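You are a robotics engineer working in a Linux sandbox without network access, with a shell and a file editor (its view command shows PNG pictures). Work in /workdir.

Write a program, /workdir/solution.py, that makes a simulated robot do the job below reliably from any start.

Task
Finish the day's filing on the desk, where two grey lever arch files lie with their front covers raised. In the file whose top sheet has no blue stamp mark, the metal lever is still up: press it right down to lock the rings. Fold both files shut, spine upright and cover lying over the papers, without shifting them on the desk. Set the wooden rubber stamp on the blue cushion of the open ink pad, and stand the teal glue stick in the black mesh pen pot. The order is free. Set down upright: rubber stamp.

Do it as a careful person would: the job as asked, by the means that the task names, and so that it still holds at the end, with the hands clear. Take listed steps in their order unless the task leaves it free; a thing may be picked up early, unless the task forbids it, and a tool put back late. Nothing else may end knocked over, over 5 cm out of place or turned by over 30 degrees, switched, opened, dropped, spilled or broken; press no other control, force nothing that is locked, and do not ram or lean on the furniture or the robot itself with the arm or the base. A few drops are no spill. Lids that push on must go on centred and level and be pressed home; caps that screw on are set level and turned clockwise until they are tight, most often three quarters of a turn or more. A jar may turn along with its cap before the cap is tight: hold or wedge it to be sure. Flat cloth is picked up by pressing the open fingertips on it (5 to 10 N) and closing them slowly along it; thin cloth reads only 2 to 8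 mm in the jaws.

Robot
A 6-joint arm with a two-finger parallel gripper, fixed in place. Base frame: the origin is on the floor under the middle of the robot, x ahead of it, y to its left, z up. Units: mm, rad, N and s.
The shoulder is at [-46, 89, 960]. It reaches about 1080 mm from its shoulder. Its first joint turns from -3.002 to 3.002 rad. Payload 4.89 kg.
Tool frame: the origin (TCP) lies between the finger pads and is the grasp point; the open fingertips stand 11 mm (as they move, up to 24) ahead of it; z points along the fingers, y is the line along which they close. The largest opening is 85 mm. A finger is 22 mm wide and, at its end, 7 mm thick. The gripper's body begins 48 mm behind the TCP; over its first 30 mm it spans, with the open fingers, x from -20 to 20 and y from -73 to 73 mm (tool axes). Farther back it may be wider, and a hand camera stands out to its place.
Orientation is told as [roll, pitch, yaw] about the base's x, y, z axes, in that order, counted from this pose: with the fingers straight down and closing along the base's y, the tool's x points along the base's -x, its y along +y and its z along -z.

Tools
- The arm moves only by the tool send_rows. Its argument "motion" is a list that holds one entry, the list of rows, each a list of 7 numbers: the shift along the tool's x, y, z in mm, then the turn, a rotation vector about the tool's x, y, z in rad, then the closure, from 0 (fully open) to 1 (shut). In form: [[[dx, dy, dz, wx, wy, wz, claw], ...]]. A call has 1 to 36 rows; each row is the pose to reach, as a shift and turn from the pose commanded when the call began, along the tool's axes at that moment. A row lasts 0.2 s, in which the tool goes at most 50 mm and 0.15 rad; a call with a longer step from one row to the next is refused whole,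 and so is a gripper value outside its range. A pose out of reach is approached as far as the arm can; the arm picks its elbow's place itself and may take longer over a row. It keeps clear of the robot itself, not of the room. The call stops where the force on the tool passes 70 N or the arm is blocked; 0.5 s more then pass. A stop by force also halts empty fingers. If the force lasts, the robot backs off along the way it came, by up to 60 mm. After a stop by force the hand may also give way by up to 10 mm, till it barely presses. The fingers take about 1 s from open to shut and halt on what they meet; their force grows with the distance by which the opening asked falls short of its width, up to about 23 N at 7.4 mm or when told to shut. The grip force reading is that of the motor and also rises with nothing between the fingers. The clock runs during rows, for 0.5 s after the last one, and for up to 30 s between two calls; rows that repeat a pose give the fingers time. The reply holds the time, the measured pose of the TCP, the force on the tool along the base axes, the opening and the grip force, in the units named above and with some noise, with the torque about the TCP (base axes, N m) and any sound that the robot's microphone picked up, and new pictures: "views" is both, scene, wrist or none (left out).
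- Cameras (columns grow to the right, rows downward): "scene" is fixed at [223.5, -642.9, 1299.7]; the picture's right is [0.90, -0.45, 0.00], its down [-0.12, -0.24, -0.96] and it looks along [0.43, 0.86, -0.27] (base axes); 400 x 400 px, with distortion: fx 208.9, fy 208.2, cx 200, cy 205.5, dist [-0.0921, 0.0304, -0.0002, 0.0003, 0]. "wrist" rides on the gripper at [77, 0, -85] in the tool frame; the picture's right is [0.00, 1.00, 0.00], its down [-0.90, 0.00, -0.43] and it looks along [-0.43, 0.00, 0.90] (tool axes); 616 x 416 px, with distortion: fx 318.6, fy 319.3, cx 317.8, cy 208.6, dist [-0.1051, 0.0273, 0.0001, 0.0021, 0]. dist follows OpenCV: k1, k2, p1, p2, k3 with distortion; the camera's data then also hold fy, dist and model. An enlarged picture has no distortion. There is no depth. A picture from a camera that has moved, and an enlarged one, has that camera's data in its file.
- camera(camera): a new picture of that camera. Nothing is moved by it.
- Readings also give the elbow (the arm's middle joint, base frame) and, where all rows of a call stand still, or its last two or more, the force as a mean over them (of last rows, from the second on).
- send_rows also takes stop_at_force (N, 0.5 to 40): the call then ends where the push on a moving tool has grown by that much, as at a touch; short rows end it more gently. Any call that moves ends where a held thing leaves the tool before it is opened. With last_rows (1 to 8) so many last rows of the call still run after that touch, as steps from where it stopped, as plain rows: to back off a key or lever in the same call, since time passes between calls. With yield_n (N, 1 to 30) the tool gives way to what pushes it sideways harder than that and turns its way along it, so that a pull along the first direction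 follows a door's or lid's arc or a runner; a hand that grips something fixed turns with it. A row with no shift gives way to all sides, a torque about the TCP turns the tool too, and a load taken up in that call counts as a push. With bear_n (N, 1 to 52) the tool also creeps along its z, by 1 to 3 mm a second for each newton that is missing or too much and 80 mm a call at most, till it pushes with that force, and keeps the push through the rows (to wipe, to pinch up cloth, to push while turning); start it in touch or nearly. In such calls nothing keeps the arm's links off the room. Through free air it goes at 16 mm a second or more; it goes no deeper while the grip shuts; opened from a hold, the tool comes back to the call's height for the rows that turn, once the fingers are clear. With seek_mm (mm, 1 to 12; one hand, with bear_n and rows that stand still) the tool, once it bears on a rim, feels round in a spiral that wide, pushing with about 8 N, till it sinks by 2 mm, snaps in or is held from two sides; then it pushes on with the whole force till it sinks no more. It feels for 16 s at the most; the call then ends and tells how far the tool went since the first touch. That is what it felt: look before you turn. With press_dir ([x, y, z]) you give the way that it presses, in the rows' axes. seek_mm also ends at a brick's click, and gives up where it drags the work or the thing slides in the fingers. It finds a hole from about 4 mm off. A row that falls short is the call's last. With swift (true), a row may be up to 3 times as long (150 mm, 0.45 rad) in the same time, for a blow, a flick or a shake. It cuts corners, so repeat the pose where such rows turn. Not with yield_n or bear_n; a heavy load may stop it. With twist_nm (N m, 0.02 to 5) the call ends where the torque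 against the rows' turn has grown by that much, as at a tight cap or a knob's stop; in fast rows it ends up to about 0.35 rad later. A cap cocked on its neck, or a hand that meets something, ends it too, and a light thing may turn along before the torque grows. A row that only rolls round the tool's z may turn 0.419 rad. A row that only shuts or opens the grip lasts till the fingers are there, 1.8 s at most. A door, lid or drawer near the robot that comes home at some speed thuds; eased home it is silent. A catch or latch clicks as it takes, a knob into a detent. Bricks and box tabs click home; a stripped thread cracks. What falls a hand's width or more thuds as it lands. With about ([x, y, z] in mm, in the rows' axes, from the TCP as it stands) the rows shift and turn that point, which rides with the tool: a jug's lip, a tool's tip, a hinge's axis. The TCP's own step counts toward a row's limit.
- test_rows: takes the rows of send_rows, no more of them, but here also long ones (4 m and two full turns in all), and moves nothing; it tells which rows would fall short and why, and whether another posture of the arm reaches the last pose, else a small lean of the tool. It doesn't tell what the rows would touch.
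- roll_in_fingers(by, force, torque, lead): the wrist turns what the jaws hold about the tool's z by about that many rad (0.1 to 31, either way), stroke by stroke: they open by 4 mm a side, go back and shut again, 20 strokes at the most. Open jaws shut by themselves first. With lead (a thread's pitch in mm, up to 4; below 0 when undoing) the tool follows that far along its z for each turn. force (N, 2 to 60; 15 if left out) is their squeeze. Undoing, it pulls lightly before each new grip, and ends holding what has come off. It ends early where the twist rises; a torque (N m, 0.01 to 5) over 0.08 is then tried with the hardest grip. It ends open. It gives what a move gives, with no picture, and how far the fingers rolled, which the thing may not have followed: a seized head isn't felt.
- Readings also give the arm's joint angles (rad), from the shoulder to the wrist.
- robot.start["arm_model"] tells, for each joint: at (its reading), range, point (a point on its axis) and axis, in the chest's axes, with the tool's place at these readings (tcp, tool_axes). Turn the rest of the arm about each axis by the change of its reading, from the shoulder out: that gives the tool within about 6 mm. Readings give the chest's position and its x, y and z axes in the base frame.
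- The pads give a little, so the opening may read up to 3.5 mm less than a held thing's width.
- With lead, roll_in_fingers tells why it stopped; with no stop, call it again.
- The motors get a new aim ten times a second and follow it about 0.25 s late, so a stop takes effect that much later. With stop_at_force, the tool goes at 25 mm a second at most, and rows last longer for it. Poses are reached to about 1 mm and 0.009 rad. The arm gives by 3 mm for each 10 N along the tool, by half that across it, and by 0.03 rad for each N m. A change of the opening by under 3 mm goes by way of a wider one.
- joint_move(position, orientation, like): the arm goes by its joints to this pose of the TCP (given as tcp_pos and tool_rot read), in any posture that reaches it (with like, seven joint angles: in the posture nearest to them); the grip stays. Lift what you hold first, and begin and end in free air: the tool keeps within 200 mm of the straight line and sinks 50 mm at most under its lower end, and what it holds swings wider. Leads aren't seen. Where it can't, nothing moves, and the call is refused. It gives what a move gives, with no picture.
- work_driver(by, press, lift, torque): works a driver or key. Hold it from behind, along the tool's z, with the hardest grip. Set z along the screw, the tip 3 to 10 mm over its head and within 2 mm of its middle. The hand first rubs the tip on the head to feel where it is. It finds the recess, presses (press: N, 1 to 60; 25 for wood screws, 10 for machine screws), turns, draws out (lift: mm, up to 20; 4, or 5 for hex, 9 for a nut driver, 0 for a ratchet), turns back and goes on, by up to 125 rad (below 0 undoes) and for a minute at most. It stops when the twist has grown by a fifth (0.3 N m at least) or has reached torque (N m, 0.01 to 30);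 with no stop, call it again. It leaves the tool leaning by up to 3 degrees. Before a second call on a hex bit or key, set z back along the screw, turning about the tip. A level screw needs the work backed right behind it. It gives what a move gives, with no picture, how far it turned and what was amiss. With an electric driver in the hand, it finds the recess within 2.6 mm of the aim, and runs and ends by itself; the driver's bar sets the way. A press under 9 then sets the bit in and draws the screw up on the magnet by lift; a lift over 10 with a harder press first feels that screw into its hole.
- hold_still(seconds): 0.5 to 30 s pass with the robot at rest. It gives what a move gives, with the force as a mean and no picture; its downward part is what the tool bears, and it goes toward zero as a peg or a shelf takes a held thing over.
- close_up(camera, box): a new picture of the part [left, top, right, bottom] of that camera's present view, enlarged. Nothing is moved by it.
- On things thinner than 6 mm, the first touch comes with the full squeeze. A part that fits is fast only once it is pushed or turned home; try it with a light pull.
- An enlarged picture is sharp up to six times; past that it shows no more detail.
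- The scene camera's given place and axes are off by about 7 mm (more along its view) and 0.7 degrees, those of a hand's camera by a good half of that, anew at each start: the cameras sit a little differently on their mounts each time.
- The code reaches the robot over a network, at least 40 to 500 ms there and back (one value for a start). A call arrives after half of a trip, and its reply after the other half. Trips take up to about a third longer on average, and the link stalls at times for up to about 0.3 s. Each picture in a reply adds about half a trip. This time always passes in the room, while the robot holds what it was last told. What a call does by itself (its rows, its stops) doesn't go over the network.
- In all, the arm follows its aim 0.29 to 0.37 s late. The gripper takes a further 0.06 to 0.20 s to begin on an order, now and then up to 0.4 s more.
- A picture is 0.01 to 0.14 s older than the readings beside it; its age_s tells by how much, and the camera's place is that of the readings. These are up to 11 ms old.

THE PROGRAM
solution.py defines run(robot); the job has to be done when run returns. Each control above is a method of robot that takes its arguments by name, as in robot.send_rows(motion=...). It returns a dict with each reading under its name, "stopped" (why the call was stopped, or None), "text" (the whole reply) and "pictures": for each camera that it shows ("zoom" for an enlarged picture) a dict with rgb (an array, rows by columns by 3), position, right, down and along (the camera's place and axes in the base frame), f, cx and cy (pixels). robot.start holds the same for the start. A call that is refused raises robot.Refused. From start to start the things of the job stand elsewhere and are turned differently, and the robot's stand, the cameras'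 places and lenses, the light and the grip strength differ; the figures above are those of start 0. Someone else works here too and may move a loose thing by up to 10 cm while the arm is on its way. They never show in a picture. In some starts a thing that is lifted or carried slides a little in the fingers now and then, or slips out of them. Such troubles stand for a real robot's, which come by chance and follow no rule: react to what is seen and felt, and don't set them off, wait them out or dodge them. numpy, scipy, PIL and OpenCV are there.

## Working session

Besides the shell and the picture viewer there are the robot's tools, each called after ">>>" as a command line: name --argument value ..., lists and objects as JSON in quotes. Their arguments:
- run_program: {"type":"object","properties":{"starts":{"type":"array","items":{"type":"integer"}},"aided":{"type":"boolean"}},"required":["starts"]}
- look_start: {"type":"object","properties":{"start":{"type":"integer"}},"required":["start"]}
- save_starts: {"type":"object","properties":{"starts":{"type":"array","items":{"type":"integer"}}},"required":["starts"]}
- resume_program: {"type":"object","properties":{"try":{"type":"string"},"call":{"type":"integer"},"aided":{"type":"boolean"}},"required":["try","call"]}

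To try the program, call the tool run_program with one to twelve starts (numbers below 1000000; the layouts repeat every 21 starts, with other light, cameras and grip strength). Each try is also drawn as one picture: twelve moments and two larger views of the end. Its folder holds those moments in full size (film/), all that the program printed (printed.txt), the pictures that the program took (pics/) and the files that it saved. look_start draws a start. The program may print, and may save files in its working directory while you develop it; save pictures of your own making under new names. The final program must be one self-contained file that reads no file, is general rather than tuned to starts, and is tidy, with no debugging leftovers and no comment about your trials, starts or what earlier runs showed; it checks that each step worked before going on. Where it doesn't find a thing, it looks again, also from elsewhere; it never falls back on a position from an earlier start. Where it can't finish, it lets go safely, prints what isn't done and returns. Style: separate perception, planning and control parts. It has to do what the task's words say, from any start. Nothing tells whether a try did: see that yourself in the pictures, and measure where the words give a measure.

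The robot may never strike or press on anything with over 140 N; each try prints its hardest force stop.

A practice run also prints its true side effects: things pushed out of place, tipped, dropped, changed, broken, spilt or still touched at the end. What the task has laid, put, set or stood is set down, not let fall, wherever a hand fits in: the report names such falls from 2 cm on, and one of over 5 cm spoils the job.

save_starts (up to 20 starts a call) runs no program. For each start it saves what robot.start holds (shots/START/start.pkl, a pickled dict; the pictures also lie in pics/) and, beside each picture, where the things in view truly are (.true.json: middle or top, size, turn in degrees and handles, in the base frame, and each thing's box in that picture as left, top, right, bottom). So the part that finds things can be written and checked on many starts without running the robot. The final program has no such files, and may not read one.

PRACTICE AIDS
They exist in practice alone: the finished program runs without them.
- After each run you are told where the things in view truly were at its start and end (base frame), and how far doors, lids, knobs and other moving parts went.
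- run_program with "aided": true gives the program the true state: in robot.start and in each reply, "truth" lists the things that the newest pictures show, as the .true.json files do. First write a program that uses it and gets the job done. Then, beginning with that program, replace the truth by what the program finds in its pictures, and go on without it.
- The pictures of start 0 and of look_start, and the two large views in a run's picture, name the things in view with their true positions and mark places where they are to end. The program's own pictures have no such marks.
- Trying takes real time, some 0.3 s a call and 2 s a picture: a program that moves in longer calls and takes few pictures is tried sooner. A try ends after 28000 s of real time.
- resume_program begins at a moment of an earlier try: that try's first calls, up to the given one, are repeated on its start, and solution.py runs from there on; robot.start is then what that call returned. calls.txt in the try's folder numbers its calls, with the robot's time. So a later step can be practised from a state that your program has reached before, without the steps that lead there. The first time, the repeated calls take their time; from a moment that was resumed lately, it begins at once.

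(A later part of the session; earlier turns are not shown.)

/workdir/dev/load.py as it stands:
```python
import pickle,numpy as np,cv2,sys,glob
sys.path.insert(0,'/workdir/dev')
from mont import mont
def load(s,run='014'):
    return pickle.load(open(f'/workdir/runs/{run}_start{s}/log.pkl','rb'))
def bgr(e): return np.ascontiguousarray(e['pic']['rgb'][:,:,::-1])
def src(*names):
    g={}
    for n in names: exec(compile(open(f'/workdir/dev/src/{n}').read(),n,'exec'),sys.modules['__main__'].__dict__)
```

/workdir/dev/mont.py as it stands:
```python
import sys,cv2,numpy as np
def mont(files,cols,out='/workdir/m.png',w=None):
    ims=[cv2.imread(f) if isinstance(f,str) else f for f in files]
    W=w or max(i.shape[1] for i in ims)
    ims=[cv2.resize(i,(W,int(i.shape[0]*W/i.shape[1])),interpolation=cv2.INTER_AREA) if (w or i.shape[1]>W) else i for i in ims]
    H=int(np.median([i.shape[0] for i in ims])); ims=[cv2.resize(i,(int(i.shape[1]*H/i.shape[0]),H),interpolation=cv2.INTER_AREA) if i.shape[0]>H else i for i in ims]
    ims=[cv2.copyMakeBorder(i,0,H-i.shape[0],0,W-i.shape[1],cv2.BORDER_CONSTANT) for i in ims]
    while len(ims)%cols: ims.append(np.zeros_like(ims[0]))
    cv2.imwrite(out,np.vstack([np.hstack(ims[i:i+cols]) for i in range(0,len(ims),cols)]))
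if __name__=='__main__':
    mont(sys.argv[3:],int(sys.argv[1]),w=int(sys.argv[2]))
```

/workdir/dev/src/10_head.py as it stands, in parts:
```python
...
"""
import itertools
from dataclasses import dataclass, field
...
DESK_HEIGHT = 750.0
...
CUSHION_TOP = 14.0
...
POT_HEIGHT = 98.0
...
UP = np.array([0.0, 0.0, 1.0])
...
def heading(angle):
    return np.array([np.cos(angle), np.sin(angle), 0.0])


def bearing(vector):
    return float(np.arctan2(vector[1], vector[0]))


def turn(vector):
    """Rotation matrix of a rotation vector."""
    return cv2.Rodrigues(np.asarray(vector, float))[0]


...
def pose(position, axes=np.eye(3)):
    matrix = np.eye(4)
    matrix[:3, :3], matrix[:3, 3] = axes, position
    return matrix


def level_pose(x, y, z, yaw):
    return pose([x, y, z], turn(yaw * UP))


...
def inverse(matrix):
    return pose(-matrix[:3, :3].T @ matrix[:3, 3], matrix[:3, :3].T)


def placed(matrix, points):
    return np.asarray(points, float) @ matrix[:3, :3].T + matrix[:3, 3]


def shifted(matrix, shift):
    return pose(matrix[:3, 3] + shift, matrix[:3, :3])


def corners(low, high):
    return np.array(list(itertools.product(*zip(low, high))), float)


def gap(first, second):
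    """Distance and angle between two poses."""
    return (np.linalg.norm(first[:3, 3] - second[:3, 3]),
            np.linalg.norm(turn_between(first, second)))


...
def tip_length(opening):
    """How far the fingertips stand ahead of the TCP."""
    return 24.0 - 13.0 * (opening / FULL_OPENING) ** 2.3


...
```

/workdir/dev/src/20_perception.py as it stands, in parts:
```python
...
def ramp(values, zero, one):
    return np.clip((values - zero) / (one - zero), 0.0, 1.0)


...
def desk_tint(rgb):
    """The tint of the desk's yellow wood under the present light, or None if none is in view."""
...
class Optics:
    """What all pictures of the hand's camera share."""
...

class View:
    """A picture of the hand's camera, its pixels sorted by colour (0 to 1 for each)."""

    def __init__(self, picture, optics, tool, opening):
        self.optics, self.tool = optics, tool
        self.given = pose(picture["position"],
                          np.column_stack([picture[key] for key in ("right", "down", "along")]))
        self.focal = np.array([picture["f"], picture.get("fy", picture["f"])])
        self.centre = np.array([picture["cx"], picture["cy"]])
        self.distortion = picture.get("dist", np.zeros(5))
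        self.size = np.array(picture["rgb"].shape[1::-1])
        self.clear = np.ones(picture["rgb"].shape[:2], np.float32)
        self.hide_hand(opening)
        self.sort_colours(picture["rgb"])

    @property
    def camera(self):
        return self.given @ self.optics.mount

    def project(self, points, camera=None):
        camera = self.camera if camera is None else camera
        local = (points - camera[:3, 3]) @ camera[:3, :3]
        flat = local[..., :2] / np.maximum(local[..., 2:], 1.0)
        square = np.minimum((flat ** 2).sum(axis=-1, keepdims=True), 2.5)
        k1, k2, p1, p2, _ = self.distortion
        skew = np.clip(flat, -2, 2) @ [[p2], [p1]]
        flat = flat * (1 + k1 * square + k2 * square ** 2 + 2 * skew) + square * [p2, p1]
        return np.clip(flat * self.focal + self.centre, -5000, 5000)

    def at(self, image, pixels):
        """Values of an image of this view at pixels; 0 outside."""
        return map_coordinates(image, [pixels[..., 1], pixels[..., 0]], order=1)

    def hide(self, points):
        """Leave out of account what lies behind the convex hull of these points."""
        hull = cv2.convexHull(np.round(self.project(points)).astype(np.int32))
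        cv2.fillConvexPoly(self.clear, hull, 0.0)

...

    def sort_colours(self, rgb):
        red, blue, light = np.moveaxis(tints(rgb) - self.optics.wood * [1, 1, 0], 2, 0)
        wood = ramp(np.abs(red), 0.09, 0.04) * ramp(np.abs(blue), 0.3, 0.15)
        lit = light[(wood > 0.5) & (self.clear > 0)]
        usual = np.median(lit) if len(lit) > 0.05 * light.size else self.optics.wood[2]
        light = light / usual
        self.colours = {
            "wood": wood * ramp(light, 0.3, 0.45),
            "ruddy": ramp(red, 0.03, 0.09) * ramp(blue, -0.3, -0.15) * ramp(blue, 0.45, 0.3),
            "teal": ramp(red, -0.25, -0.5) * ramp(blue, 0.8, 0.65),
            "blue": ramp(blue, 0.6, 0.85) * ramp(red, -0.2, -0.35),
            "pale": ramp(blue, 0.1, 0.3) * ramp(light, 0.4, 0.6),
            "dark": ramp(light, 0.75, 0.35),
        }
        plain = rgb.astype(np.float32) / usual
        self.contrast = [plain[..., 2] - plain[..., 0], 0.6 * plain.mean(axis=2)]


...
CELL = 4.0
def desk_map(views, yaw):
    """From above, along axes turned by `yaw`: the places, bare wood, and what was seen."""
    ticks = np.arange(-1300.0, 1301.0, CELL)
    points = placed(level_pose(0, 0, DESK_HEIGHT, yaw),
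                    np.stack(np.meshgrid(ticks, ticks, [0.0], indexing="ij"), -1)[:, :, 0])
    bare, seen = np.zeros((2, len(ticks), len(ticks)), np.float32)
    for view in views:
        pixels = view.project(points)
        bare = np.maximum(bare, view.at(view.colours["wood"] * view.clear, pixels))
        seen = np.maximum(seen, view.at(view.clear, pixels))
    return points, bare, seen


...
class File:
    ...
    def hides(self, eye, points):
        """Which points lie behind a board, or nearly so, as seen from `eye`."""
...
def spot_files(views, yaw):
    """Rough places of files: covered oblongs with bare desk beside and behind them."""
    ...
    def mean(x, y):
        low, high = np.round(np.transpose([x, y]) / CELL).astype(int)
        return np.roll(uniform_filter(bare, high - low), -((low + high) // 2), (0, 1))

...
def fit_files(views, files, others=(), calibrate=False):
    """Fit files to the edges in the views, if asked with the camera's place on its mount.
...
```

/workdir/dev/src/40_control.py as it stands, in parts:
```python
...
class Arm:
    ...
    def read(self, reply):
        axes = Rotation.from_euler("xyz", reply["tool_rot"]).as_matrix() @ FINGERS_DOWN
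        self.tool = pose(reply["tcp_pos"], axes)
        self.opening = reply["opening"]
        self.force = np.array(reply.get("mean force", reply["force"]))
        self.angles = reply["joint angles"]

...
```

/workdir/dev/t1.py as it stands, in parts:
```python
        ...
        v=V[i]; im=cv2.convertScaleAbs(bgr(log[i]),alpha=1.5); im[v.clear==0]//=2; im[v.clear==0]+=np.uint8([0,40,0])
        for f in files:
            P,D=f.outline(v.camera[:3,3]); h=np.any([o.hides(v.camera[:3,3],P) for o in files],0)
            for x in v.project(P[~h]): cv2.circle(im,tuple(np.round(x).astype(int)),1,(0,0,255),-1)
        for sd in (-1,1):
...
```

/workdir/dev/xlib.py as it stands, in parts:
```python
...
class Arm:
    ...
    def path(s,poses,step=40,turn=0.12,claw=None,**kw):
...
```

```bash
cd /workdir; python3 - <<'E'
p='/workdir/dev/src/20_perception.py'; s=open(p).read()
a=s.index("class View:"); b=s.index("    def project(")
s=s[:a]+'''class View:
    """A picture of the hand's camera, its pixels sorted by colour (0 to 1 for each)."""

    def __init__(self, picture, optics, tool, opening):
        self.optics, self.tool = optics, tool
        axes = np.column_stack([picture[key] for key in ("right", "down", "along")])
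        self.given = pose(picture["position"], axes)
        self.focal = np.array([picture["f"], picture.get("fy", picture["f"])])
        self.centre = np.array([picture["cx"], picture["cy"]])
        self.distortion = picture.get("dist", np.zeros(5))
        self.clear = np.ones(picture["rgb"].shape[:2], np.float32)
        self.hide_hand(opening)
        self.sort_colours(picture["rgb"])

    @property
    def camera(self):
        return self.given @ self.optics.mount

'''+s[b:]
a=s.index("    def hide(self"); b=s.index("    def sort_colours")
s=s[:a]+'''    def evidence(self, colour, points):
        """For points in space: 1 if the colour shows there, -1 if not, 0 if they are not seen."""
        return self.at((2 * self.colours[colour] - 1) * self.clear, self.project(points))

    def hide(self, points):
        """Leave out of account the convex hull of these points."""
        hull = cv2.convexHull(np.round(self.project(points)).astype(np.int32))
        cv2.fillConvexPoly(self.clear, hull, 0.0)

    def without(self, hulls):
        view = copy.copy(self)
        view.clear = self.clear.copy()
        for points in hulls:
            view.hide(points)
        return view

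    def hide_hand(self, opening):
        inner, tip = opening / 2, tip_length(opening)
        pad = corners((-13, inner - 1.5, tip - 40), (13, inner + 9, tip + 1))
        holder = corners((-10, inner, tip - 45), (10, inner + 17, tip - 5))
        link = corners((-20, inner - 6, -50), (20, inner / 2 + 54, tip - 46))
        for part, side in itertools.product((pad, holder, link), (-1, 1)):
            self.hide(placed(self.tool, part * [1, side, 1]))
        self.hide(placed(self.tool, corners((-20, -45, -62), (22, 45, -52))))

'''+s[b:]
s=s.replace('''            "pale": ramp''','''            "orange": ramp(blue, -0.4, -0.6),
            "ink": ramp(blue - red, 0.85, 1.05),
            "pale": ramp''')
s+='''

def ink_area(views, file):
    """The area of blue ink on a file's top sheet that shows in every view of the place."""
    sheet = placed(file.frame, grid((-150, -260), (150, -70), 2.0) + 3.0 * UP)
    seen = []
    for view in views:
        shown = ~file.hides(view.camera[:3, 3], sheet + 15.0 * UP)
        ink = view.evidence("ink", sheet) * shown
        if np.mean(ink != 0) > 0.8:
            seen.append(4.0 * np.sum(ink > 0))
    return min(seen, default=None)


@dataclass
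class Desk:
    """The desk top between two corners in its frame, and the letter trays on it."""
    frame: np.ndarray
    low: np.ndarray
    high: np.ndarray
    trays: list


def measure_desk(views, yaw):
    points, bare, _ = desk_map(views, yaw)
    frame = level_pose(0, 0, DESK_HEIGHT, yaw)
    local = placed(inverse(frame), points)[..., :2]
    wood = local[cv2.erode(bare, np.ones((5, 5))) > 0.7]
    low, high = wood.min(axis=0) - 2 * CELL, wood.max(axis=0) + 2 * CELL
    votes = np.array([view.evidence("orange", points) for view in views])
    orange = ((votes.max(axis=0) > 0.5) & (votes.min(axis=0) > -0.5)).astype(np.uint8)
    tray = local[cv2.erode(orange, np.ones((5, 5))) > 0]
    trays = [(tray.min(axis=0) - 25.0, tray.max(axis=0) + 25.0)] if len(tray) else []
    return Desk(frame, low, high, trays)


# ======================================================================================
# Perception: the small things
# ======================================================================================

def lathe(*profile):
    """Points of a turned shape, from (radius, height) pairs."""
    return np.array([radius * heading(angle) + height * UP for radius, height in profile
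                     for angle in np.arange(16) * np.pi / 8])


def hoop(inner, outer, low, high):
    """The convex pieces of a ring."""
    rounds = lathe((inner, low), (inner, high), (outer, low), (outer, high)).reshape(4, 16, 3)
    return [rounds[:, [index - 1, index]].reshape(-1, 3) for index in range(16)]


def lying(axis, angle, points):
    """The pose of a shape that is tipped over about an axis and rests on the ground."""
    axes = turn(angle * np.array(axis, float))
    return pose(-(points @ axes[2]).min() * UP, axes)


@dataclass(eq=False)
class Kind:
    """How a thing looks: convex pieces by colour, its most telling point, its ways to rest."""
    name: str
    pieces: dict
    mark: tuple
    round: bool
    tumbles: tuple = ()
    width: float = 0.0

    @property
    def points(self):
        return np.vstack([piece for pieces in self.pieces.values() for piece in pieces])

    @property
    def rests(self):
        return [np.eye(4)] + [lying(axis, angle, self.points) for axis, angle in self.tumbles]


STAMP = Kind("rubber stamp",
             {"ruddy": [corners((-31, -16, 3), (31, 16, 20)), lathe((7.5, 20), (7.5, 36)),
                        lathe((7.5, 36), (14.5, 56), (15, 62), (12, 72), (5, 78))]},
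             mark=(0, 0, 61), round=False, width=30.0,
             tumbles=(((1, 0, 0), 1.59), ((0, 1, 0), 1.93)))
GLUE = Kind("glue stick",
            {"pale": [lathe((12.2, 0), (12.2, 58))], "teal": [lathe((12.2, 58), (12.2, 97))]},
            mark=(0, 0, 80), round=True, width=24.5, tumbles=(((1, 0, 0), np.pi / 2),))
PAD = Kind("ink pad", {"blue": [corners((-48, -29, CUSHION_TOP), (48, 29, CUSHION_TOP))]},
           mark=(0, 0, CUSHION_TOP), round=False)
POT = Kind("pen pot", {"dark": [lathe((39, 0), (39, 8)), *hoop(37, 40, 91, POT_HEIGHT)]},
           mark=(0, 0, 4), round=True)


def overlap(kind, frame, view):
    """Pixel counts of a thing's silhouette: agreeing less disagreeing, seen, and all."""
    hulls = {colour: [cv2.convexHull(view.project(placed(frame, piece)).astype(np.float32))[:, 0]
                      for piece in pieces] for colour, pieces in kind.pieces.items()}
    outline = np.vstack([hull for group in hulls.values() for hull in group])
    whole = cv2.contourArea(cv2.convexHull(outline))
    low = np.clip(outline.min(axis=0) - 2, 0, view.clear.shape[::-1]).astype(int)
    high = np.clip(outline.max(axis=0) + 3, 0, view.clear.shape[::-1]).astype(int)
    if np.any(high <= low):
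        return np.zeros(3)
    crop = np.s_[low[1]:high[1], low[0]:high[0]]
    agreed = covered = np.zeros_like(view.clear[crop])
    for colour, group in hulls.items():
        fine = np.zeros(np.multiply(covered.shape, 3), np.uint8)
        for hull in group:
            cv2.fillConvexPoly(fine, np.round((3 * (hull - low) + 1) * 16).astype(np.int32),
                               255, shift=4)
        mask = cv2.resize(fine, covered.shape[::-1], interpolation=cv2.INTER_AREA) / 255.0
        agreed = agreed + mask * (2 * view.colours[colour][crop] - 1 - agreed)
        covered = np.maximum(covered, mask)
    return np.array([np.sum(agreed * view.clear[crop]), np.sum(covered * view.clear[crop]), whole])


@dataclass
class Sighting:
    frame: np.ndarray
    area: float                     # pixels that speak for it less those that speak against it
    quality: float                  # the same as a share of what should show, at most 1


def fit_shape(kind, views, frame_of, steps, stiffness=0.0):
    """Vary the numbers that `frame_of` makes a pose of till the silhouette fits best."""
    def counts(values):
        return sum(overlap(kind, frame_of(values * steps), view) for view in views)

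    values = np.zeros(len(steps))
    size = max(counts(values)[1], 1.0)
    for scale in (1.0, -0.4):
        simplex = np.vstack([values, values + scale * np.eye(len(steps))])
        values = minimize(lambda trial: stiffness * trial @ trial - counts(trial)[0] / size, values,
                          method="Nelder-Mead",
                          options={"initial_simplex": simplex, "xatol": 0.04, "fatol": 0.002}).x
    area, seen, whole = counts(values)
    return Sighting(frame_of(values * steps), area, area / max(seen, 0.25 * whole, 100.0))


def refit(kind, views, frame):
    """Fit a thing by sliding and turning it on what it rests on."""
    pivot = pose(placed(frame, kind.mark))
    turns = not (kind.round and frame[2, 2] > 0.9)

    def frame_of(values):
        return pivot @ level_pose(*values[:2], 0, values[-1] * turns) @ inverse(pivot) @ frame

    return fit_shape(kind, views, frame_of, np.array([4.0, 4.0, 0.15][:2 + turns]))


def search(kind, views, places):
    """The best sighting of a thing, in any of its ways to rest, on any of the places."""
    probes = [(colour, 0.7 * piece[::3] + 0.3 * piece.mean(axis=0))
              for colour, pieces in kind.pieces.items() for piece in pieces]
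    sightings = []
    for rest in kind.rests:
        mark = placed(rest, kind.mark)
        votes = sum(view.evidence(probes[-1][0], places + mark[2] * UP) for view in views)
        likely = places[np.argsort(-votes)[:500], None]
        count = 24 if rest[2, 2] < 0.9 else 1 if kind.round else 12
        options = []
        for yaw in np.arange(count) * np.pi / 12:
            frame = level_pose(0, 0, 0, yaw) @ shifted(rest, mark * [-1, -1, 0])
            scores = sum(view.evidence(colour, likely + placed(frame, points)).mean(axis=1)
                         for view in views for colour, points in probes)
            options.append((scores.max(), shifted(frame, likely[scores.argmax(), 0])))
        sightings.append(refit(kind, views, max(options, key=lambda option: option[0])[1]))
    return max(sightings, key=lambda one: one.area * (1.0 if one.frame[2, 2] > 0.9 else 0.9))


def with_lid_ahead(views, pad):
    """The pad's frame, turned so that its y points to the dark lid."""
    lid = grid((-40, 50), (40, 95), 5.0) + 5.0 * UP
    return max((pad, pad @ level_pose(0, 0, 0, np.pi)), key=lambda frame: sum(
        view.evidence("dark", placed(frame, lid)).mean() for view in views))


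def fit_in_hand(kind, view, grip):
    """Fit a held thing, which can slide along the pads and swivel between them."""
    pivot = pose([0, 0, tip_length(kind.width) - 10.0])

    def frame_of(values):
        x, y, z, swivel, spin = values
        slid = pivot @ pose([x, y, z], turn([0, swivel, 0])) @ inverse(pivot)
        return view.tool @ slid @ grip @ level_pose(0, 0, 0, spin)

    return fit_shape(kind, [view], frame_of, np.array([2.0, 0.7, 3.0, 0.06, 0.08]), 0.003)
'''
s=s.replace('''    ticks = np.arange(-1300.0, 1301.0, CELL)
    points = placed(level_pose(0, 0, DESK_HEIGHT, yaw),
                    np.stack(np.meshgrid(ticks, ticks, [0.0], indexing="ij"), -1)[:, :, 0])
    bare, seen = np.zeros((2, len(ticks), len(ticks)), np.float32)
''','''    points = placed(level_pose(0, 0, DESK_HEIGHT, yaw), grid((-1300, -1300), (1300, 1300), CELL))
    bare, seen = np.zeros((2, *points.shape[:2]), np.float32)
''')
s=s.replace('''    sheet = placed(file.frame, grid((-150, -260), (150, -70), 2.0) + 3.0 * UP)''','''    sheet = placed(file.frame, grid((-150, -260), (150, -70), 2.0).reshape(-1, 3) + 3.0 * UP)''')
open(p,'w').write(s)
p='/workdir/dev/src/10_head.py'; s=open(p).read()
s=s.replace("import itertools","import copy\nimport itertools")
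s=s.replace('''def gap(first''','''def grid(low, high, step):
    """Points of a level grid at height 0, as an array of rows by columns by 3."""
    ticks = [np.arange(first, last + step / 2, step) for first, last in zip(low, high)]
    return np.stack(np.meshgrid(*ticks, [0.0], indexing="ij"), axis=-1)[:, :, 0]


def gap(first''')
open(p,'w').write(s)
E
cat > dev/t3.py <<'E'
import sys,time; sys.path.insert(0,'/workdir/dev')
from load import *
src('10_head.py','20_perception.py')
np.set_printoptions(precision=2,suppress=True,linewidth=200)
def draw(im,v,kind,F,c=(0,0,255),z=1,o=(0,0)):
    for g in kind.pieces.values():
        for p in g: cv2.polylines(im,[np.round(((cv2.convexHull(v.project(placed(F,p)).astype(np.float32))-o+.5)*z-.5)*16).astype(np.int32)],True,c,1,cv2.LINE_AA,4)
ims=[]
for s in (0,1,12,13,24,28):
    log,t=load(s); op=Optics(desk_tint(log[0]['pic']['rgb']))
    V=[View(e['pic'],op,e['tool'],e['opening']) for e in log]
    an=bearing(t['bill file spine']['axis'])
    files=spot_files(V,an); files,q=fit_files(V,files,calibrate=True)
    V=[View(e['pic'],op,e['tool'],e['opening']) for e in log]
    t0=time.time(); desk=measure_desk(V,an)
    print(s,q,[ink_area(V,f) for f in files],[placed(inverse(desk.frame),f.frame[:3,3])[:2] for f in files],desk.low,desk.high,desk.trays,round(time.time()-t0,1))
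    places=placed(desk.frame,grid(desk.low,desk.high,5.0).reshape(-1,3))
    U=V[:4]; im=cv2.convertScaleAbs(bgr(log[2]),alpha=1.5); im[V[2].clear==0]+=np.uint8([0,30,0]); out=''
    for kind,n in ((PAD,'ink pad_top'),(POT,'pen pot'),(STAMP,'rubber stamp'),(GLUE,'glue stick')):
        t0=time.time(); S=search(kind,U,places); F=S.frame
        if kind is PAD:
            F=with_lid_ahead(U,F); pad=placed(F,corners((-56,-37,0),(56,110,16)))
            U=[v.without([pad]) for v in U]
        else: U=V[:4]
        out+=f" | {n[:5]} {F[:2,3]-t[n].get('centre',t[n].get('top'))[:2]} y{(np.degrees(bearing(F[:3,0]))-t[n]['yaw']+90)%180-90:.0f} up{F[2,2]:.1f} q{S.quality:.2f} {time.time()-t0:.1f}s"
        draw(im,V[2],kind,F)
    print(out); ims.append(im)
mont(ims,3)
E
python3 dev/t3.py
```

```text
0 [0.94 0.87 0.  ] [np.float64(0.0), np.float64(44.0), None] [array([ 772.93, -499.57]), array([771.7 , 172.34]), array([  924., -1160.])] [ 620. -900.] [1308. 1308.] [(array([1083.,   23.]), array([1325.,  285.]))] 0.7
 | ink p [0.99 1.06] y1 up1.0 q1.00 0.1s | pen p [-816.86  622.28] y-31 up1.0 q0.41 0.3s | rubbe [2.34 1.74] y7 up1.0 q0.73 1.0s | glue  [3.3  2.61] y38 up1.0 q0.72 0.3s
1 [0.92 0.9  0.  ] [np.float64(0.0), np.float64(0.0), None] [array([770.2 , 620.49]), array([771.04, -99.41]), array([  724., -1144.])] [ 616. -500.] [1308. 1308.] [(array([1083.,  471.]), array([1325.,  753.]))] 0.7
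 | ink p [-1.56  0.28] y1 up1.0 q0.99 0.1s | pen p [345.71 763.39] y87 up1.0 q0.84 0.3s | rubbe [ 1.21 -0.23] y5 up1.0 q0.68 1.1s | glue  [ 2.6  -0.87] y19 up1.0 q0.70 0.3s
12 [0.89 0.9  0.  ] [np.float64(0.0), np.float64(0.0), None] [array([ 670.66, -200.35]), array([669.84, 476.63]), array([  780., -1160.])] [ 520. -600.] [1308. 1308.] [(array([979., 327.]), array([1325.,  613.]))] 0.8
 | ink p [-2.79 -2.36] y1 up1.0 q0.99 0.1s | pen p [194.56 811.54] y82 up1.0 q1.00 0.2s | rubbe [ 0.59 -0.37] y2 up1.0 q0.74 1.2s | glue  [ -5.01 -82.91] y6 up0.0 q0.59 0.4s
13 [0.89 0.92] [np.float64(24.0), np.float64(0.0)] [array([769.28, 547.55]), array([770.52, -49.42])] [ 616. -448.] [1308. 1308.] [(array([1079.,  395.]), array([1325.,  677.]))] 0.7
 | ink p [-3.89  3.73] y0 up1.0 q0.72 0.1s | pen p [-0.06 -1.57] y45 up1.0 q0.84 0.2s | rubbe [-0.39  2.08] y6 up1.0 q0.63 1.0s | glue  [-0.28  2.27] y23 up1.0 q0.75 0.3s
24 [0.89 0.92 0.  ] [np.float64(0.0), np.float64(0.0), None] [array([ 770.89, -148.58]), array([769.6 , 540.39]), array([  788., -1144.])] [ 612. -548.] [1308. 1308.] [(array([1079.,  391.]), array([1325.,  713.]))] 0.7
 | ink p [-1.84 -0.07] y0 up1.0 q1.00 0.1s | pen p [-697.68  366.93] y71 up1.0 q0.69 0.2s | rubbe [-0.43  1.26] y-0 up1.0 q0.72 1.0s | glue  [0.89 2.31] y86 up1.0 q0.70 0.3s
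28 [0.96 0.92] [np.float64(0.0), np.float64(0.0)] [array([772.53, -49.01]), array([771.74, 648.23])] [ 616. -448.] [1308. 1308.] [(array([1083.,  503.]), array([1325.,  781.]))] 0.7
 | ink p [ 0.82 -0.71] y1 up1.0 q1.00 0.1s | pen p [176.15 460.54] y4 up1.0 q0.12 0.3s | rubbe [ 1.11 -0.5 ] y0 up1.0 q0.74 1.1s | glue  [ 4.13 -0.63] y71 up1.0 q0.63 0.3s
```

View /workdir/m.png

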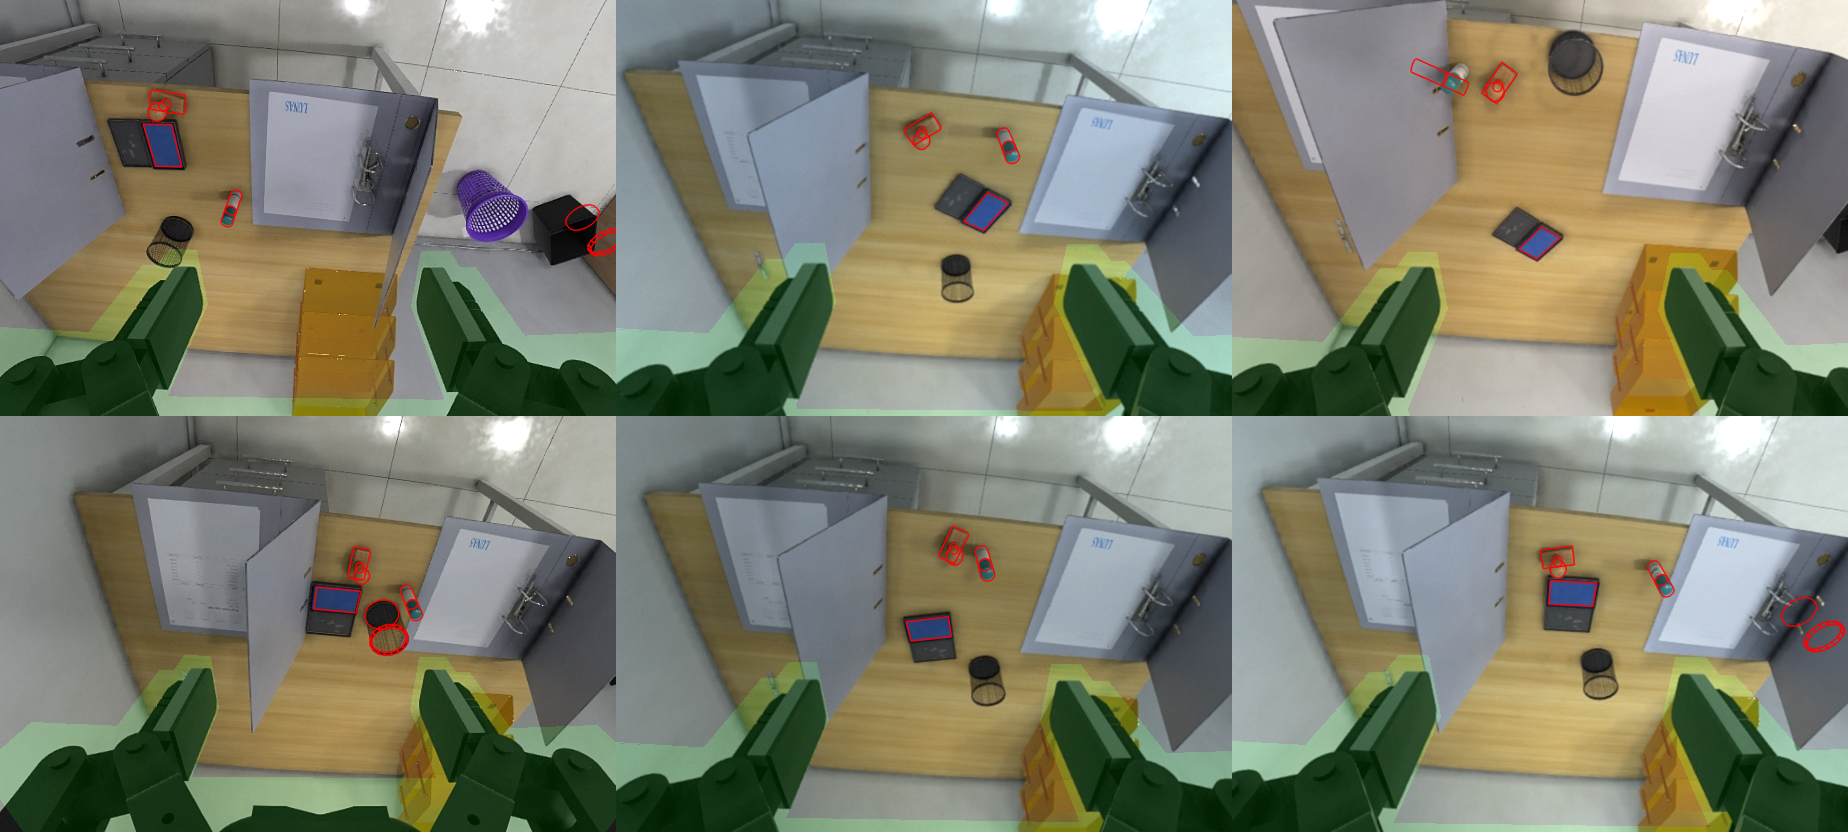

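```bash
cd /workdir; python3 - <<'E'
p='/workdir/dev/src/20_perception.py'; s=open(p).read()
s=s.replace('''grid((-1300, -1300), (1300, 1300), CELL))''','''grid((-1440, -1440), (1440, 1440), CELL))''')
s=s.replace('''    return points, bare, seen
''','''    solid = cv2.erode(bare, np.ones((5, 5))) > 0.7
    labels = cv2.connectedComponents(cv2.dilate(solid.astype(np.uint8), np.ones((21, 21))))[1]
    return points, bare * (labels == np.bincount(labels[solid], minlength=1).argmax()), seen
''')
s=s.replace('''"pale": ramp(blue, 0.1, 0.3) * ramp(light, 0.4, 0.6),''','''"pale": 0.5 * ramp(blue, 0.1, 0.3),     # shared with the files, so it proves nothing''')
s=s.replace('''"ink": ramp(blue - red, 0.85, 1.05),''','''"ink": ramp(blue - red, 0.75, 0.9),''')
s=s.replace('''    """Pixel counts of a thing's silhouette: agreeing less disagreeing, seen, and all."""''','''    """Pixel counts: those that agree with a thing's silhouette less those that do not,
    and of its telling colour those that should show, and all."""''')
s=s.replace('''    whole = cv2.contourArea(cv2.convexHull(outline))
''','''    whole = max(map(cv2.contourArea, hulls[kind.colour]))
''')
s=s.replace('''    agreed = covered = np.zeros_like(view.clear[crop])
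    for colour, group in hulls.items():
        fine = np.zeros(np.multiply(covered.shape, 3), np.uint8)''','''    clear, agreed = view.clear[crop], 0.0
    for colour, group in hulls.items():
        fine = np.zeros(np.multiply(clear.shape, 3), np.uint8)''')
s=s.replace('''covered.shape[::-1], interp''','''clear.shape[::-1], interp''')
s=s.replace('''        covered = np.maximum(covered, mask)
    return np.array([np.sum(agreed * view.clear[crop]), np.sum(covered * view.clear[crop]), whole])''','''    return np.array([np.sum(agreed * clear), np.sum(mask * clear), whole])''')
s=s.replace('''    """How a thing looks: convex pieces by colour, its most telling point, its ways to rest."""''','''    """How a thing looks: convex pieces by colour (the telling colour last), a point amid that
    colour, and the turns that tip it over."""''')
s=s.replace('''    @property
    def points(self):''','''    @property
    def colour(self):
        return list(self.pieces)[-1]

    @property
    def points(self):''')
s=s.replace("area / max(seen, 0.25 * whole, 100.0))","area / max(seen, 0.4 * whole, 100.0))")
s=s.replace('''    probes = [(colour, 0.7 * piece[::3] + 0.3 * piece.mean(axis=0))
''','''    probes = [(colour, 0.7 * piece[::3] + 0.3 * piece.mean(axis=0), piece.var(axis=0).sum())
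''')
s=s.replace("view.evidence(probes[-1][0],","view.evidence(kind.colour,")
s=s.replace('''            scores = sum(view.evidence(colour, likely + placed(frame, points)).mean(axis=1)
                         for view in views for colour, points in probes)''','''            scores = sum(size * view.evidence(colour, likely + placed(frame, points)).mean(axis=1)
                         for view in views for colour, points, size in probes)''')
open(p,'w').write(s)
p='/workdir/dev/t3.py'; s=open(p).read()
s=s.replace("    U=V[:4];","""    for f in files:
        L=placed(inverse(f.frame),places); places=places[(abs(L[:,0])>175)|(L[:,1]>70)|(L[:,1]<-281)]
    U=V[:4];""").replace("[ink_area(V,f) for f in files]","[ink_area(V[4:],f) for f in files]")
open(p,'w').write(s)
E
python3 dev/t3.py
```

```text
0 [0.94 0.87] [np.float64(0.0), np.float64(540.0)] [array([ 772.93, -499.57]), array([771.7 , 172.34])] [ 620. -900.] [1448.  300.] [(array([1083.,   23.]), array([1465.,  337.]))] 0.8
 | ink p [0.68 0.91] y-2 up1.0 q1.00 0.1s | pen p [ 0.67 -0.28] y-31 up1.0 q0.79 0.2s | rubbe [2.21 1.64] y7 up1.0 q0.73 1.0s | glue  [3.26 2.61] y38 up1.0 q0.47 0.3s
1 [0.92 0.9 ] [np.float64(444.0), np.float64(0.0)] [array([770.2 , 620.49]), array([771.04, -99.41])] [ 616. -500.] [1448.  700.] [(array([1083.,  471.]), array([1465.,  797.]))] 0.8
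 | ink p [-1.64  0.08] y1 up1.0 q0.99 0.1s | pen p [-0.2  -0.56] y87 up1.0 q0.56 0.2s | rubbe [ 1.21 -0.23] y5 up1.0 q0.68 1.0s | glue  [ 2.65 -0.22] y19 up1.0 q0.46 0.3s
12 [0.89 0.9 ] [np.float64(0.0), np.float64(240.0)] [array([ 670.66, -200.35]), array([669.84, 476.63])] [ 520. -600.] [1448.  604.] [(array([979., 327.]), array([1465.,  665.]))] 0.8
 | ink p [-2.79 -2.07] y0 up1.0 q0.99 0.1s | pen p [ 1.53 -0.63] y82 up1.0 q0.42 0.2s | rubbe [ 0.59 -0.37] y2 up1.0 q0.74 0.9s | glue  [ 1.03 -1.27] y27 up1.0 q0.62 0.3s
13 [0.89 0.92] [np.float64(468.0), np.float64(0.0)] [array([769.28, 547.55]), array([770.52, -49.42])] [ 616. -448.] [1448.  752.] [(array([1079.,  395.]), array([1465.,  789.]))] 0.9
 | ink p [-3.89  3.73] y0 up1.0 q0.72 0.1s | pen p [-0.06 -1.57] y45 up1.0 q0.84 0.2s | rubbe [-0.39  2.08] y6 up1.0 q0.63 1.0s | glue  [-0.4   1.38] y23 up1.0 q0.62 0.3s
24 [0.89 0.92] [np.float64(0.0), np.float64(444.0)] [array([ 770.89, -148.58]), array([769.6 , 540.39])] [ 612. -548.] [1448.  652.] [(array([1079.,  391.]), array([1465.,  725.]))] 0.8
 | ink p [-2.09 -0.43] y-0 up1.0 q1.00 0.1s | pen p [-0.69 -0.07] y71 up1.0 q0.72 0.2s | rubbe [-0.45  1.27] y-0 up1.0 q0.72 0.9s | glue  [0.79 2.34] y86 up1.0 q0.52 0.2s
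28 [0.96 0.92] [np.float64(0.0), np.float64(288.0)] [array([772.53, -49.01]), array([771.74, 648.23])] [ 616. -448.] [1448.  756.] [(array([1083.,  503.]), array([1465.,  809.]))] 0.8
 | ink p [ 0.82 -0.71] y1 up1.0 q1.00 0.1s | pen p [ 0.   -1.23] y4 up1.0 q0.67 0.2s | rubbe [ 1.11 -0.5 ] y0 up1.0 q0.74 0.9s | glue  [ 4.11 -0.6 ] y71 up1.0 q0.43 0.3s
```

```bash
cd /workdir; cat dev/xlib.py | sed -n 20,75p; echo ------; cat dev/x4.py; echo -----; cat dev/x5.py; echo -----; cat dev/x6.py | head -40; for r in 010 011 012 013; do echo == $r; cut -c1-150 runs/${r}_start6/printed.txt | head -30; done
```

```text
            for x in t: s.truth[x['name']]=x
        return rep
    def path(s,poses,step=40,turn=0.12,claw=None,**kw):
        if claw is not None: s.claw=claw
        pts=[]; p,R=s.cp,s.cR
        for q,Q in poses:
            q=np.asarray(q,float); w=Rot.from_matrix(R.T@Q).as_rotvec()
            n=int(max(1,np.ceil(np.linalg.norm(q-p)/step),np.ceil(np.linalg.norm(w)/turn)))
            pts+=[(p+(q-p)*k/n,R@Rot.from_rotvec(w*k/n).as_matrix()) for k in range(1,n+1)]
            p,R=q,Q
        while pts:
            part,pts=pts[:20],pts[20:]
            rows=[[*map(float,s.cR.T@(q-s.cp)),*map(float,Rot.from_matrix(s.cR.T@Q).as_rotvec()),s.claw] for q,Q in part]
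            rep=s.take(s.r.send_rows(motion=[rows],**kw))
            s.cp,s.cR=part[-1]
            if rep['stopped']:
                s.cp,s.cR=s.p,s.R
                print('STOP',rep['stopped']); break
        return rep
    def go(s,p,R=None,**kw): return s.path([(p,s.cR if R is None else R)],**kw)
    def fine(s,p,R=None,**kw):
        R=s.cR if R is None else R
        s.cp,s.cR=np.array(p),R
        return s.take(s.r.joint_move(position=list(p),orientation=list(Rot.from_matrix(R@R_DOWN).as_euler('xyz')),like=list(ik(p,R))))
    def grip(s,c,n=1):
        s.claw=c; return s.take(s.r.send_rows(motion=[[[0,0,0,0,0,0,c]]*n]))
    def pic(s,cam='wrist',box=None):
        rep=s.r.close_up(camera=cam,box=box) if box else s.r.camera(camera=cam)
        s.take(rep); return rep
CAM=np.array([77.,0,-85]); CAMR=np.array([[0,-.902,-.432],[1,0,0],[0,-.432,.902]])
def look(eye,target,down):
    a=unit(np.asarray(target,float)-eye); d=np.asarray(down,float); d=unit(d-a*(d@a))
    C=np.column_stack([np.cross(d,a),d,a]); R=Rot.from_matrix(C@CAMR.T).as_matrix()
    return np.asarray(eye)-R@CAM,R

class FF:
    def __init__(s,A,name):
        s.A=A; s.name=name; sp=A.truth[name+' file spine']; s.u=unit(sp['axis']); s.z=np.array([0,0,1.]); s.v=np.cross(s.z,s.u)
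        s.D=np.column_stack([s.u,s.v,s.z]); s.o=np.array(sp['pivot'],float)
    def __call__(s,a,b,c): return s.o+s.D@np.array([a,b,c],float)
    def st(s,tag,r,pic='scene'):
        A=s.A
        if pic: A.pic(pic)
        T=A.truth; g=lambda n:T.get(s.name+' file '+n,{}).get('now')
        known=('t:','tcp','tool','force:','wrist','opening','grasp','joint','elbow','chest','truth')
        print(tag,np.round(s.D.T@(A.p+24*A.R[:,2]-s.o),1),'e',np.round(s.D.T@(A.p-A.cp),1),'F',np.round(s.D.T@r['force'],1),[g(n) for n in('lever','spine','cover')],np.round(s.D.T@(np.array(T[s.name+' file spine']['pivot'])-s.o))[:2],[l[:80] for l in r['text'].split('\n') if not l.startswith(known)] or '')
def ik(p,R,flip=1):
    z=R[:,2]; W=p-241.7*z-[60,0,960]; r=np.hypot(W[0],W[1])
    q1=np.arctan2(W[1],W[0])-np.arcsin(133.9/r); rad=np.array([np.cos(q1),np.sin(q1),0]); lat=np.array([-rad[1],rad[0],0])
    e=flip*unit(np.cross(z,lat)); q6=flip*np.arccos(z@lat); W1=W-100*e; a,b=W1@rad,W1[2]; d=np.hypot(a,b)
    q4=np.arccos((d*d-425**2-392.2**2)/(2*425*392.2)); q2=np.arctan2(a,b)-np.arctan2(392.2*np.sin(q4),425+392.2*np.cos(q4))
    q5=q2+q4+np.pi/2-np.arctan2(e@rad,e[2]); q7=np.arctan2(np.cross(-e,R[:,0])@z,-e@R[:,0])
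    return np.array([q1,q2,0,q4,q5,q6,q7])
------
def run(robot):
    A=Arm(robot); A.claw=1.; A.pic('scene')
    F=FF(A,'voucher'); D=F.D
    g=np.radians(47); zt=D@[np.cos(g),0,-np.sin(g)]
    def fork(ph,s=150,d=-175+2,n=0):
        a=np.radians(ph); b=np.radians(ph+108)
        t=D@[0,np.cos(b),np.sin(b)]; nn=D@[0,np.sin(b),-np.cos(b)]
        Q=frame(zt,-t)
        return F(d,70*np.cos(a),70*np.sin(a))+s*t+n*nn,Q
    p,Q=fork(0,d=-235); A.claw=1-36/85; A.go(p,Q); r=A.fine(p,Q); F.st('pre',r); r=A.go(*fork(0),step=10); F.st('in',r); A.pic(); print(r['opening'],r['joint angles'])
    prev=0
    for ph in (10,20,30,45,60,70,76,82,88,94):
        r=A.path([fork(x) for x in np.arange(prev+2,ph+1e-3,2)]+[fork(ph)]); prev=ph; F.st(ph,r,'wrist')
    print(r['joint angles'])
    r=A.go(A.cp-60*F.u,step=10); F.st('out',r,'wrist')
    A.go(A.cp+[0,0,150])
-----
def run(robot):
    A=Arm(robot); A.claw=1.
    u=unit([1,-1,0]); D=np.column_stack([u,np.cross([0,0,1],u),[0,0,1]]); o=np.array([400.,-681,751]); F=lambda *a:o+D@np.array(a,float)
    print(np.round(ik(A.p,A.R),3),A.last['joint angles'])
    t=D@[0,np.cos(1.885),np.sin(1.885)]
    for gg,hd in((35,0),(45,0),(35,-25),(35,-45)):
        g=np.radians(gg); zt=D@rz(np.radians(hd))@[np.cos(g),0,-np.sin(g)]; Q=frame(zt,-t)
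        p=F(-260,24,143)
        print(np.round(ik(p,Q),3))
        r=robot.test_rows(motion=[[[*map(float,A.R.T@(p-A.p)),*map(float,Rot.from_matrix(A.R.T@Q).as_rotvec()),1.]]]); print(r)
-----
def run(robot):
    A=Arm(robot); A.claw=1.; A.pic('wrist')
    F=FF(A,'voucher'); D=F.D
    R=frame([0,0,-1],-F.u)
    p=F(0,-130,70)-24*R[:,2]
    A.go(p,R); A.fine(p,R)
    r=A.go(p-[0,0,40],stop_at_force=2,step=3); F.st('touch',r,'wrist')
    for k in range(9):
        r=A.go(A.cp+D@[0,-.9,-3],step=2); F.st(k,r,'wrist'); print([t['now'] for n,t in A.truth.items() if 'eyelet' in n])
        if r['force'][2]>20: break
    r=A.go(A.cp+[0,0,80]); F.st('up',r,'wrist')
== 010
dn [-160.  -111.3   68.1] e [-0.1 -1.   0.2] F [ 0.  -0.7 -0.7] [None, 70.5, 107.8] [0. 0.] 
out [-209.6 -112.    67.6] e [ 0.3 -1.8 -0.3] F [ 0.6 -0.3 -0.7] [None, 70.5, 107.8] [0. 0.] 
[-2.00351974  0.68439972  0.          2.08939073  2.27930052  0.25685695
 -0.91718678]
top [  1.3 -35.5 140.3] e [ 0.4 -0.5 -0.9] F [-0.6 -0.  -0.4] [None, 70.5, 107.8] [0. 0.] 
== 011
STOP stopped in row 9: the force on the tool changed by as much as was asked; the commanded pose now lies on the row's line, as far along as the tool 
touch [ 0.1 16.3 68.3] e [0. 0. 0.] F [-0.3  0.1  0.8] [-0.0, 70.2, 108.0] [0. 0.] ['stopped in row 9: the force on the tool changed by as much as was
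0 [ 0.9 14.2 68. ] e [ 0.6  1.8 -0.3] F [-0.2  4.2  9. ] [-0.0, 70.9, 107.6] [ 1. -1.] 
1 [ 0.9 10.5 69. ] e [0.6 2.1 0.7] F [ 0.1  4.2 10.9] [-0.0, 73.9, 105.6] [ 1. -1.] 
2 [ 0.7  5.7 70.1] e [0.5 1.3 1.8] F [-1.3  2.3  9.3] [-0.0, 77.9, 103.6] [ 1. -1.] 
3 [ 1.   1.3 70.5] e [0.7 1.  2.2] F [0.4 1.1 8.3] [-0.0, 81.3, 102.4] [ 1. -1.] 
4 [ 1.  -2.  70.8] e [0.7 1.6 2.5] F [-0.4  3.8  9.1] [-0.0, 83.5, 101.8] [ 1. -1.] 
5 [ 1.3 -5.7 70.5] e [1.  1.9 2.2] F [-0.2  1.6  6.1] [-0.0, 83.9, 101.8] [ 1. -1.] 
6 [  1.7 -10.2  70. ] e [1.4 1.4 1.7] F [-0.2  2.1  6.6] [-0.0, 84.8, 101.8] [ 1. -1.] 
up [  1.4 -10.8 127.6] e [ 1.2  0.9 -0.7] F [ 0.1  0.8 -1.1] [-0.0, 84.8, 101.8] [ 1. -1.] 
== 012
STOP stopped in row 6: the force on the tool changed by as much as was asked; the commanded pose now lies on the row's line, as far along as the tool 
touch [  1.  -45.4  66.1] e [0. 0. 0.] F [ 0.6 -0.3  0. ] [None, 84.9, 101.8] [0. 0.] ['stopped in row 6: the force on the tool changed by as much as 
4 [  1.  -45.2  65.7] e [ 0.1  0.2 -0.4] F [-1.8 -0.8  4.3] [None, 85.0, 101.8] [0. 0.] ['mean force: [-0.44, 0.64, 3.39]']
[0.8, 0.8]
7 [  1.1 -45.4  65.6] e [ 0.1  0.  -0.5] F [-1.6 -0.1  5.8] [None, 85.1, 101.8] [0. 0.] ['mean force: [-0.77, 1.15, 6.01]']
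[0.8, 0.8]
10 [  1.2 -45.7  65.3] e [ 0.1 -0.3 -0.8] F [-2.  -0.   8.5] [None, 85.4, 101.8] [0. 0.] ['mean force: [-0.96, 1.43, 8.81]']
[0.8, 0.8]
14 [  1.1 -45.9  65. ] e [ 0.1 -0.4 -1.1] F [-2.  -2.1 14.6] [None, 85.7, 101.8] [0. 0.] ['mean force: [-1.76, -1.2, 12.9]']
[0.7, 0.7]
18 [  1.1 -46.3  64.6] e [ 0.1 -0.8 -1.5] F [-1.3 -2.2 17.6] [None, 86.2, 101.7] [0. 0.] ['mean force: [-2.0, -0.26, 17.02]']
[0.7, 0.7]
24 [  1.1 -46.3  59.9] e [ 0.1 -0.8 -6.2] F [-2.1 -0.7 18. ] [None, 91.5, 102.1] [-1.  6.] ['mean force: [-2.51, 0.6, 19.27]']
[-0.0, 0.0]
up [  1.5 -45.6 132.5] e [ 0.4  0.6 -7.4] F [-0.7 -0.7  0.5] [None, 91.0, 102.5] [-1.  6.] 
rubber stamp [ 2.30684393 -0.74651188 -6.11087972]
rubber stamp [ 0.40709775  4.92106831 -9.72153689]
glue stick [ 2.40566834  2.53391518 -6.33733423]
pen pot [ 0.71934852  0.59845245 -8.74252309]
== 013
STOP stopped in row 7: the force on the tool changed by as much as was asked; the commanded pose now lies on the row's line, as far along as the tool 
touch [   0.9 -129.9   56. ] e [0. 0. 0.] F [-0.   0.1  0.3] [None, 85.0, 101.8] [-1.  1.] ['stopped in row 7: the force on the tool changed by as muc
0 [   0.6 -130.6   54.9] e [-0.3  0.1  1.9] F [-1.   1.1  2.9] [None, 85.3, 101.8] [0. 0.] 
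[0.8, 0.8]
1 [   0.5 -131.6   52.8] e [-0.5  0.   2.8] F [0.8 0.9 4. ] [None, 86.4, 101.7] [0. 0.] 
[0.7, 0.7]
2 [ 1.000e-01 -1.326e+02  4.820e+01] e [-0.8  0.   1.2] F [ 0.4 -0.1  0.6] [None, 93.3, 100.2] [0. 0.] 
[-0.0, 0.0]
3 [   0.7 -134.2   44.6] e [-0.3 -0.6  0.6] F [ 0.5 -0.6 -0.5] [None, 93.3, 100.2] [0. 0.] 
[-0.0, 0.0]
4 [   0.6 -134.2   42.1] e [-0.3  0.2  1.1] F [ 0.6 -0.2  0.1] [None, 93.3, 100.2] [0. 0.] 
[-0.0, 0.0]
5 [   0.3 -135.4   41. ] e [-0.7 -0.1  3. ] F [-0.1  1.1  2.9] [None, 93.5, 99.9] [0. 0.] 
[0.0, 0.0]
6 [   0.4 -135.9   40.5] e [-0.7  0.4  5.5] F [0.7 0.6 9.3] [None, 93.6, 99.9] [0. 0.] 
[0.1, 0.1]
7 [   0.5 -136.5   40.3] e [-0.4  0.6  8.3] F [-4.   1.8 13.9] [None, 93.7, 99.8] [0. 0.] 
[0.1, 0.1]
8 [   0.6 -136.9   40.2] e [-0.4  1.  11.2] F [-3.9  5.3 18.8] [None, 93.9, 99.6] [0. 0.] 
[0.2, 0.2]
up [  -0.3 -137.5  109.1] e [-1.3  0.5  0.1] F [ 0.4  0.4 -0.3] [None, 93.9, 99.6] [-1. -1.] 
```

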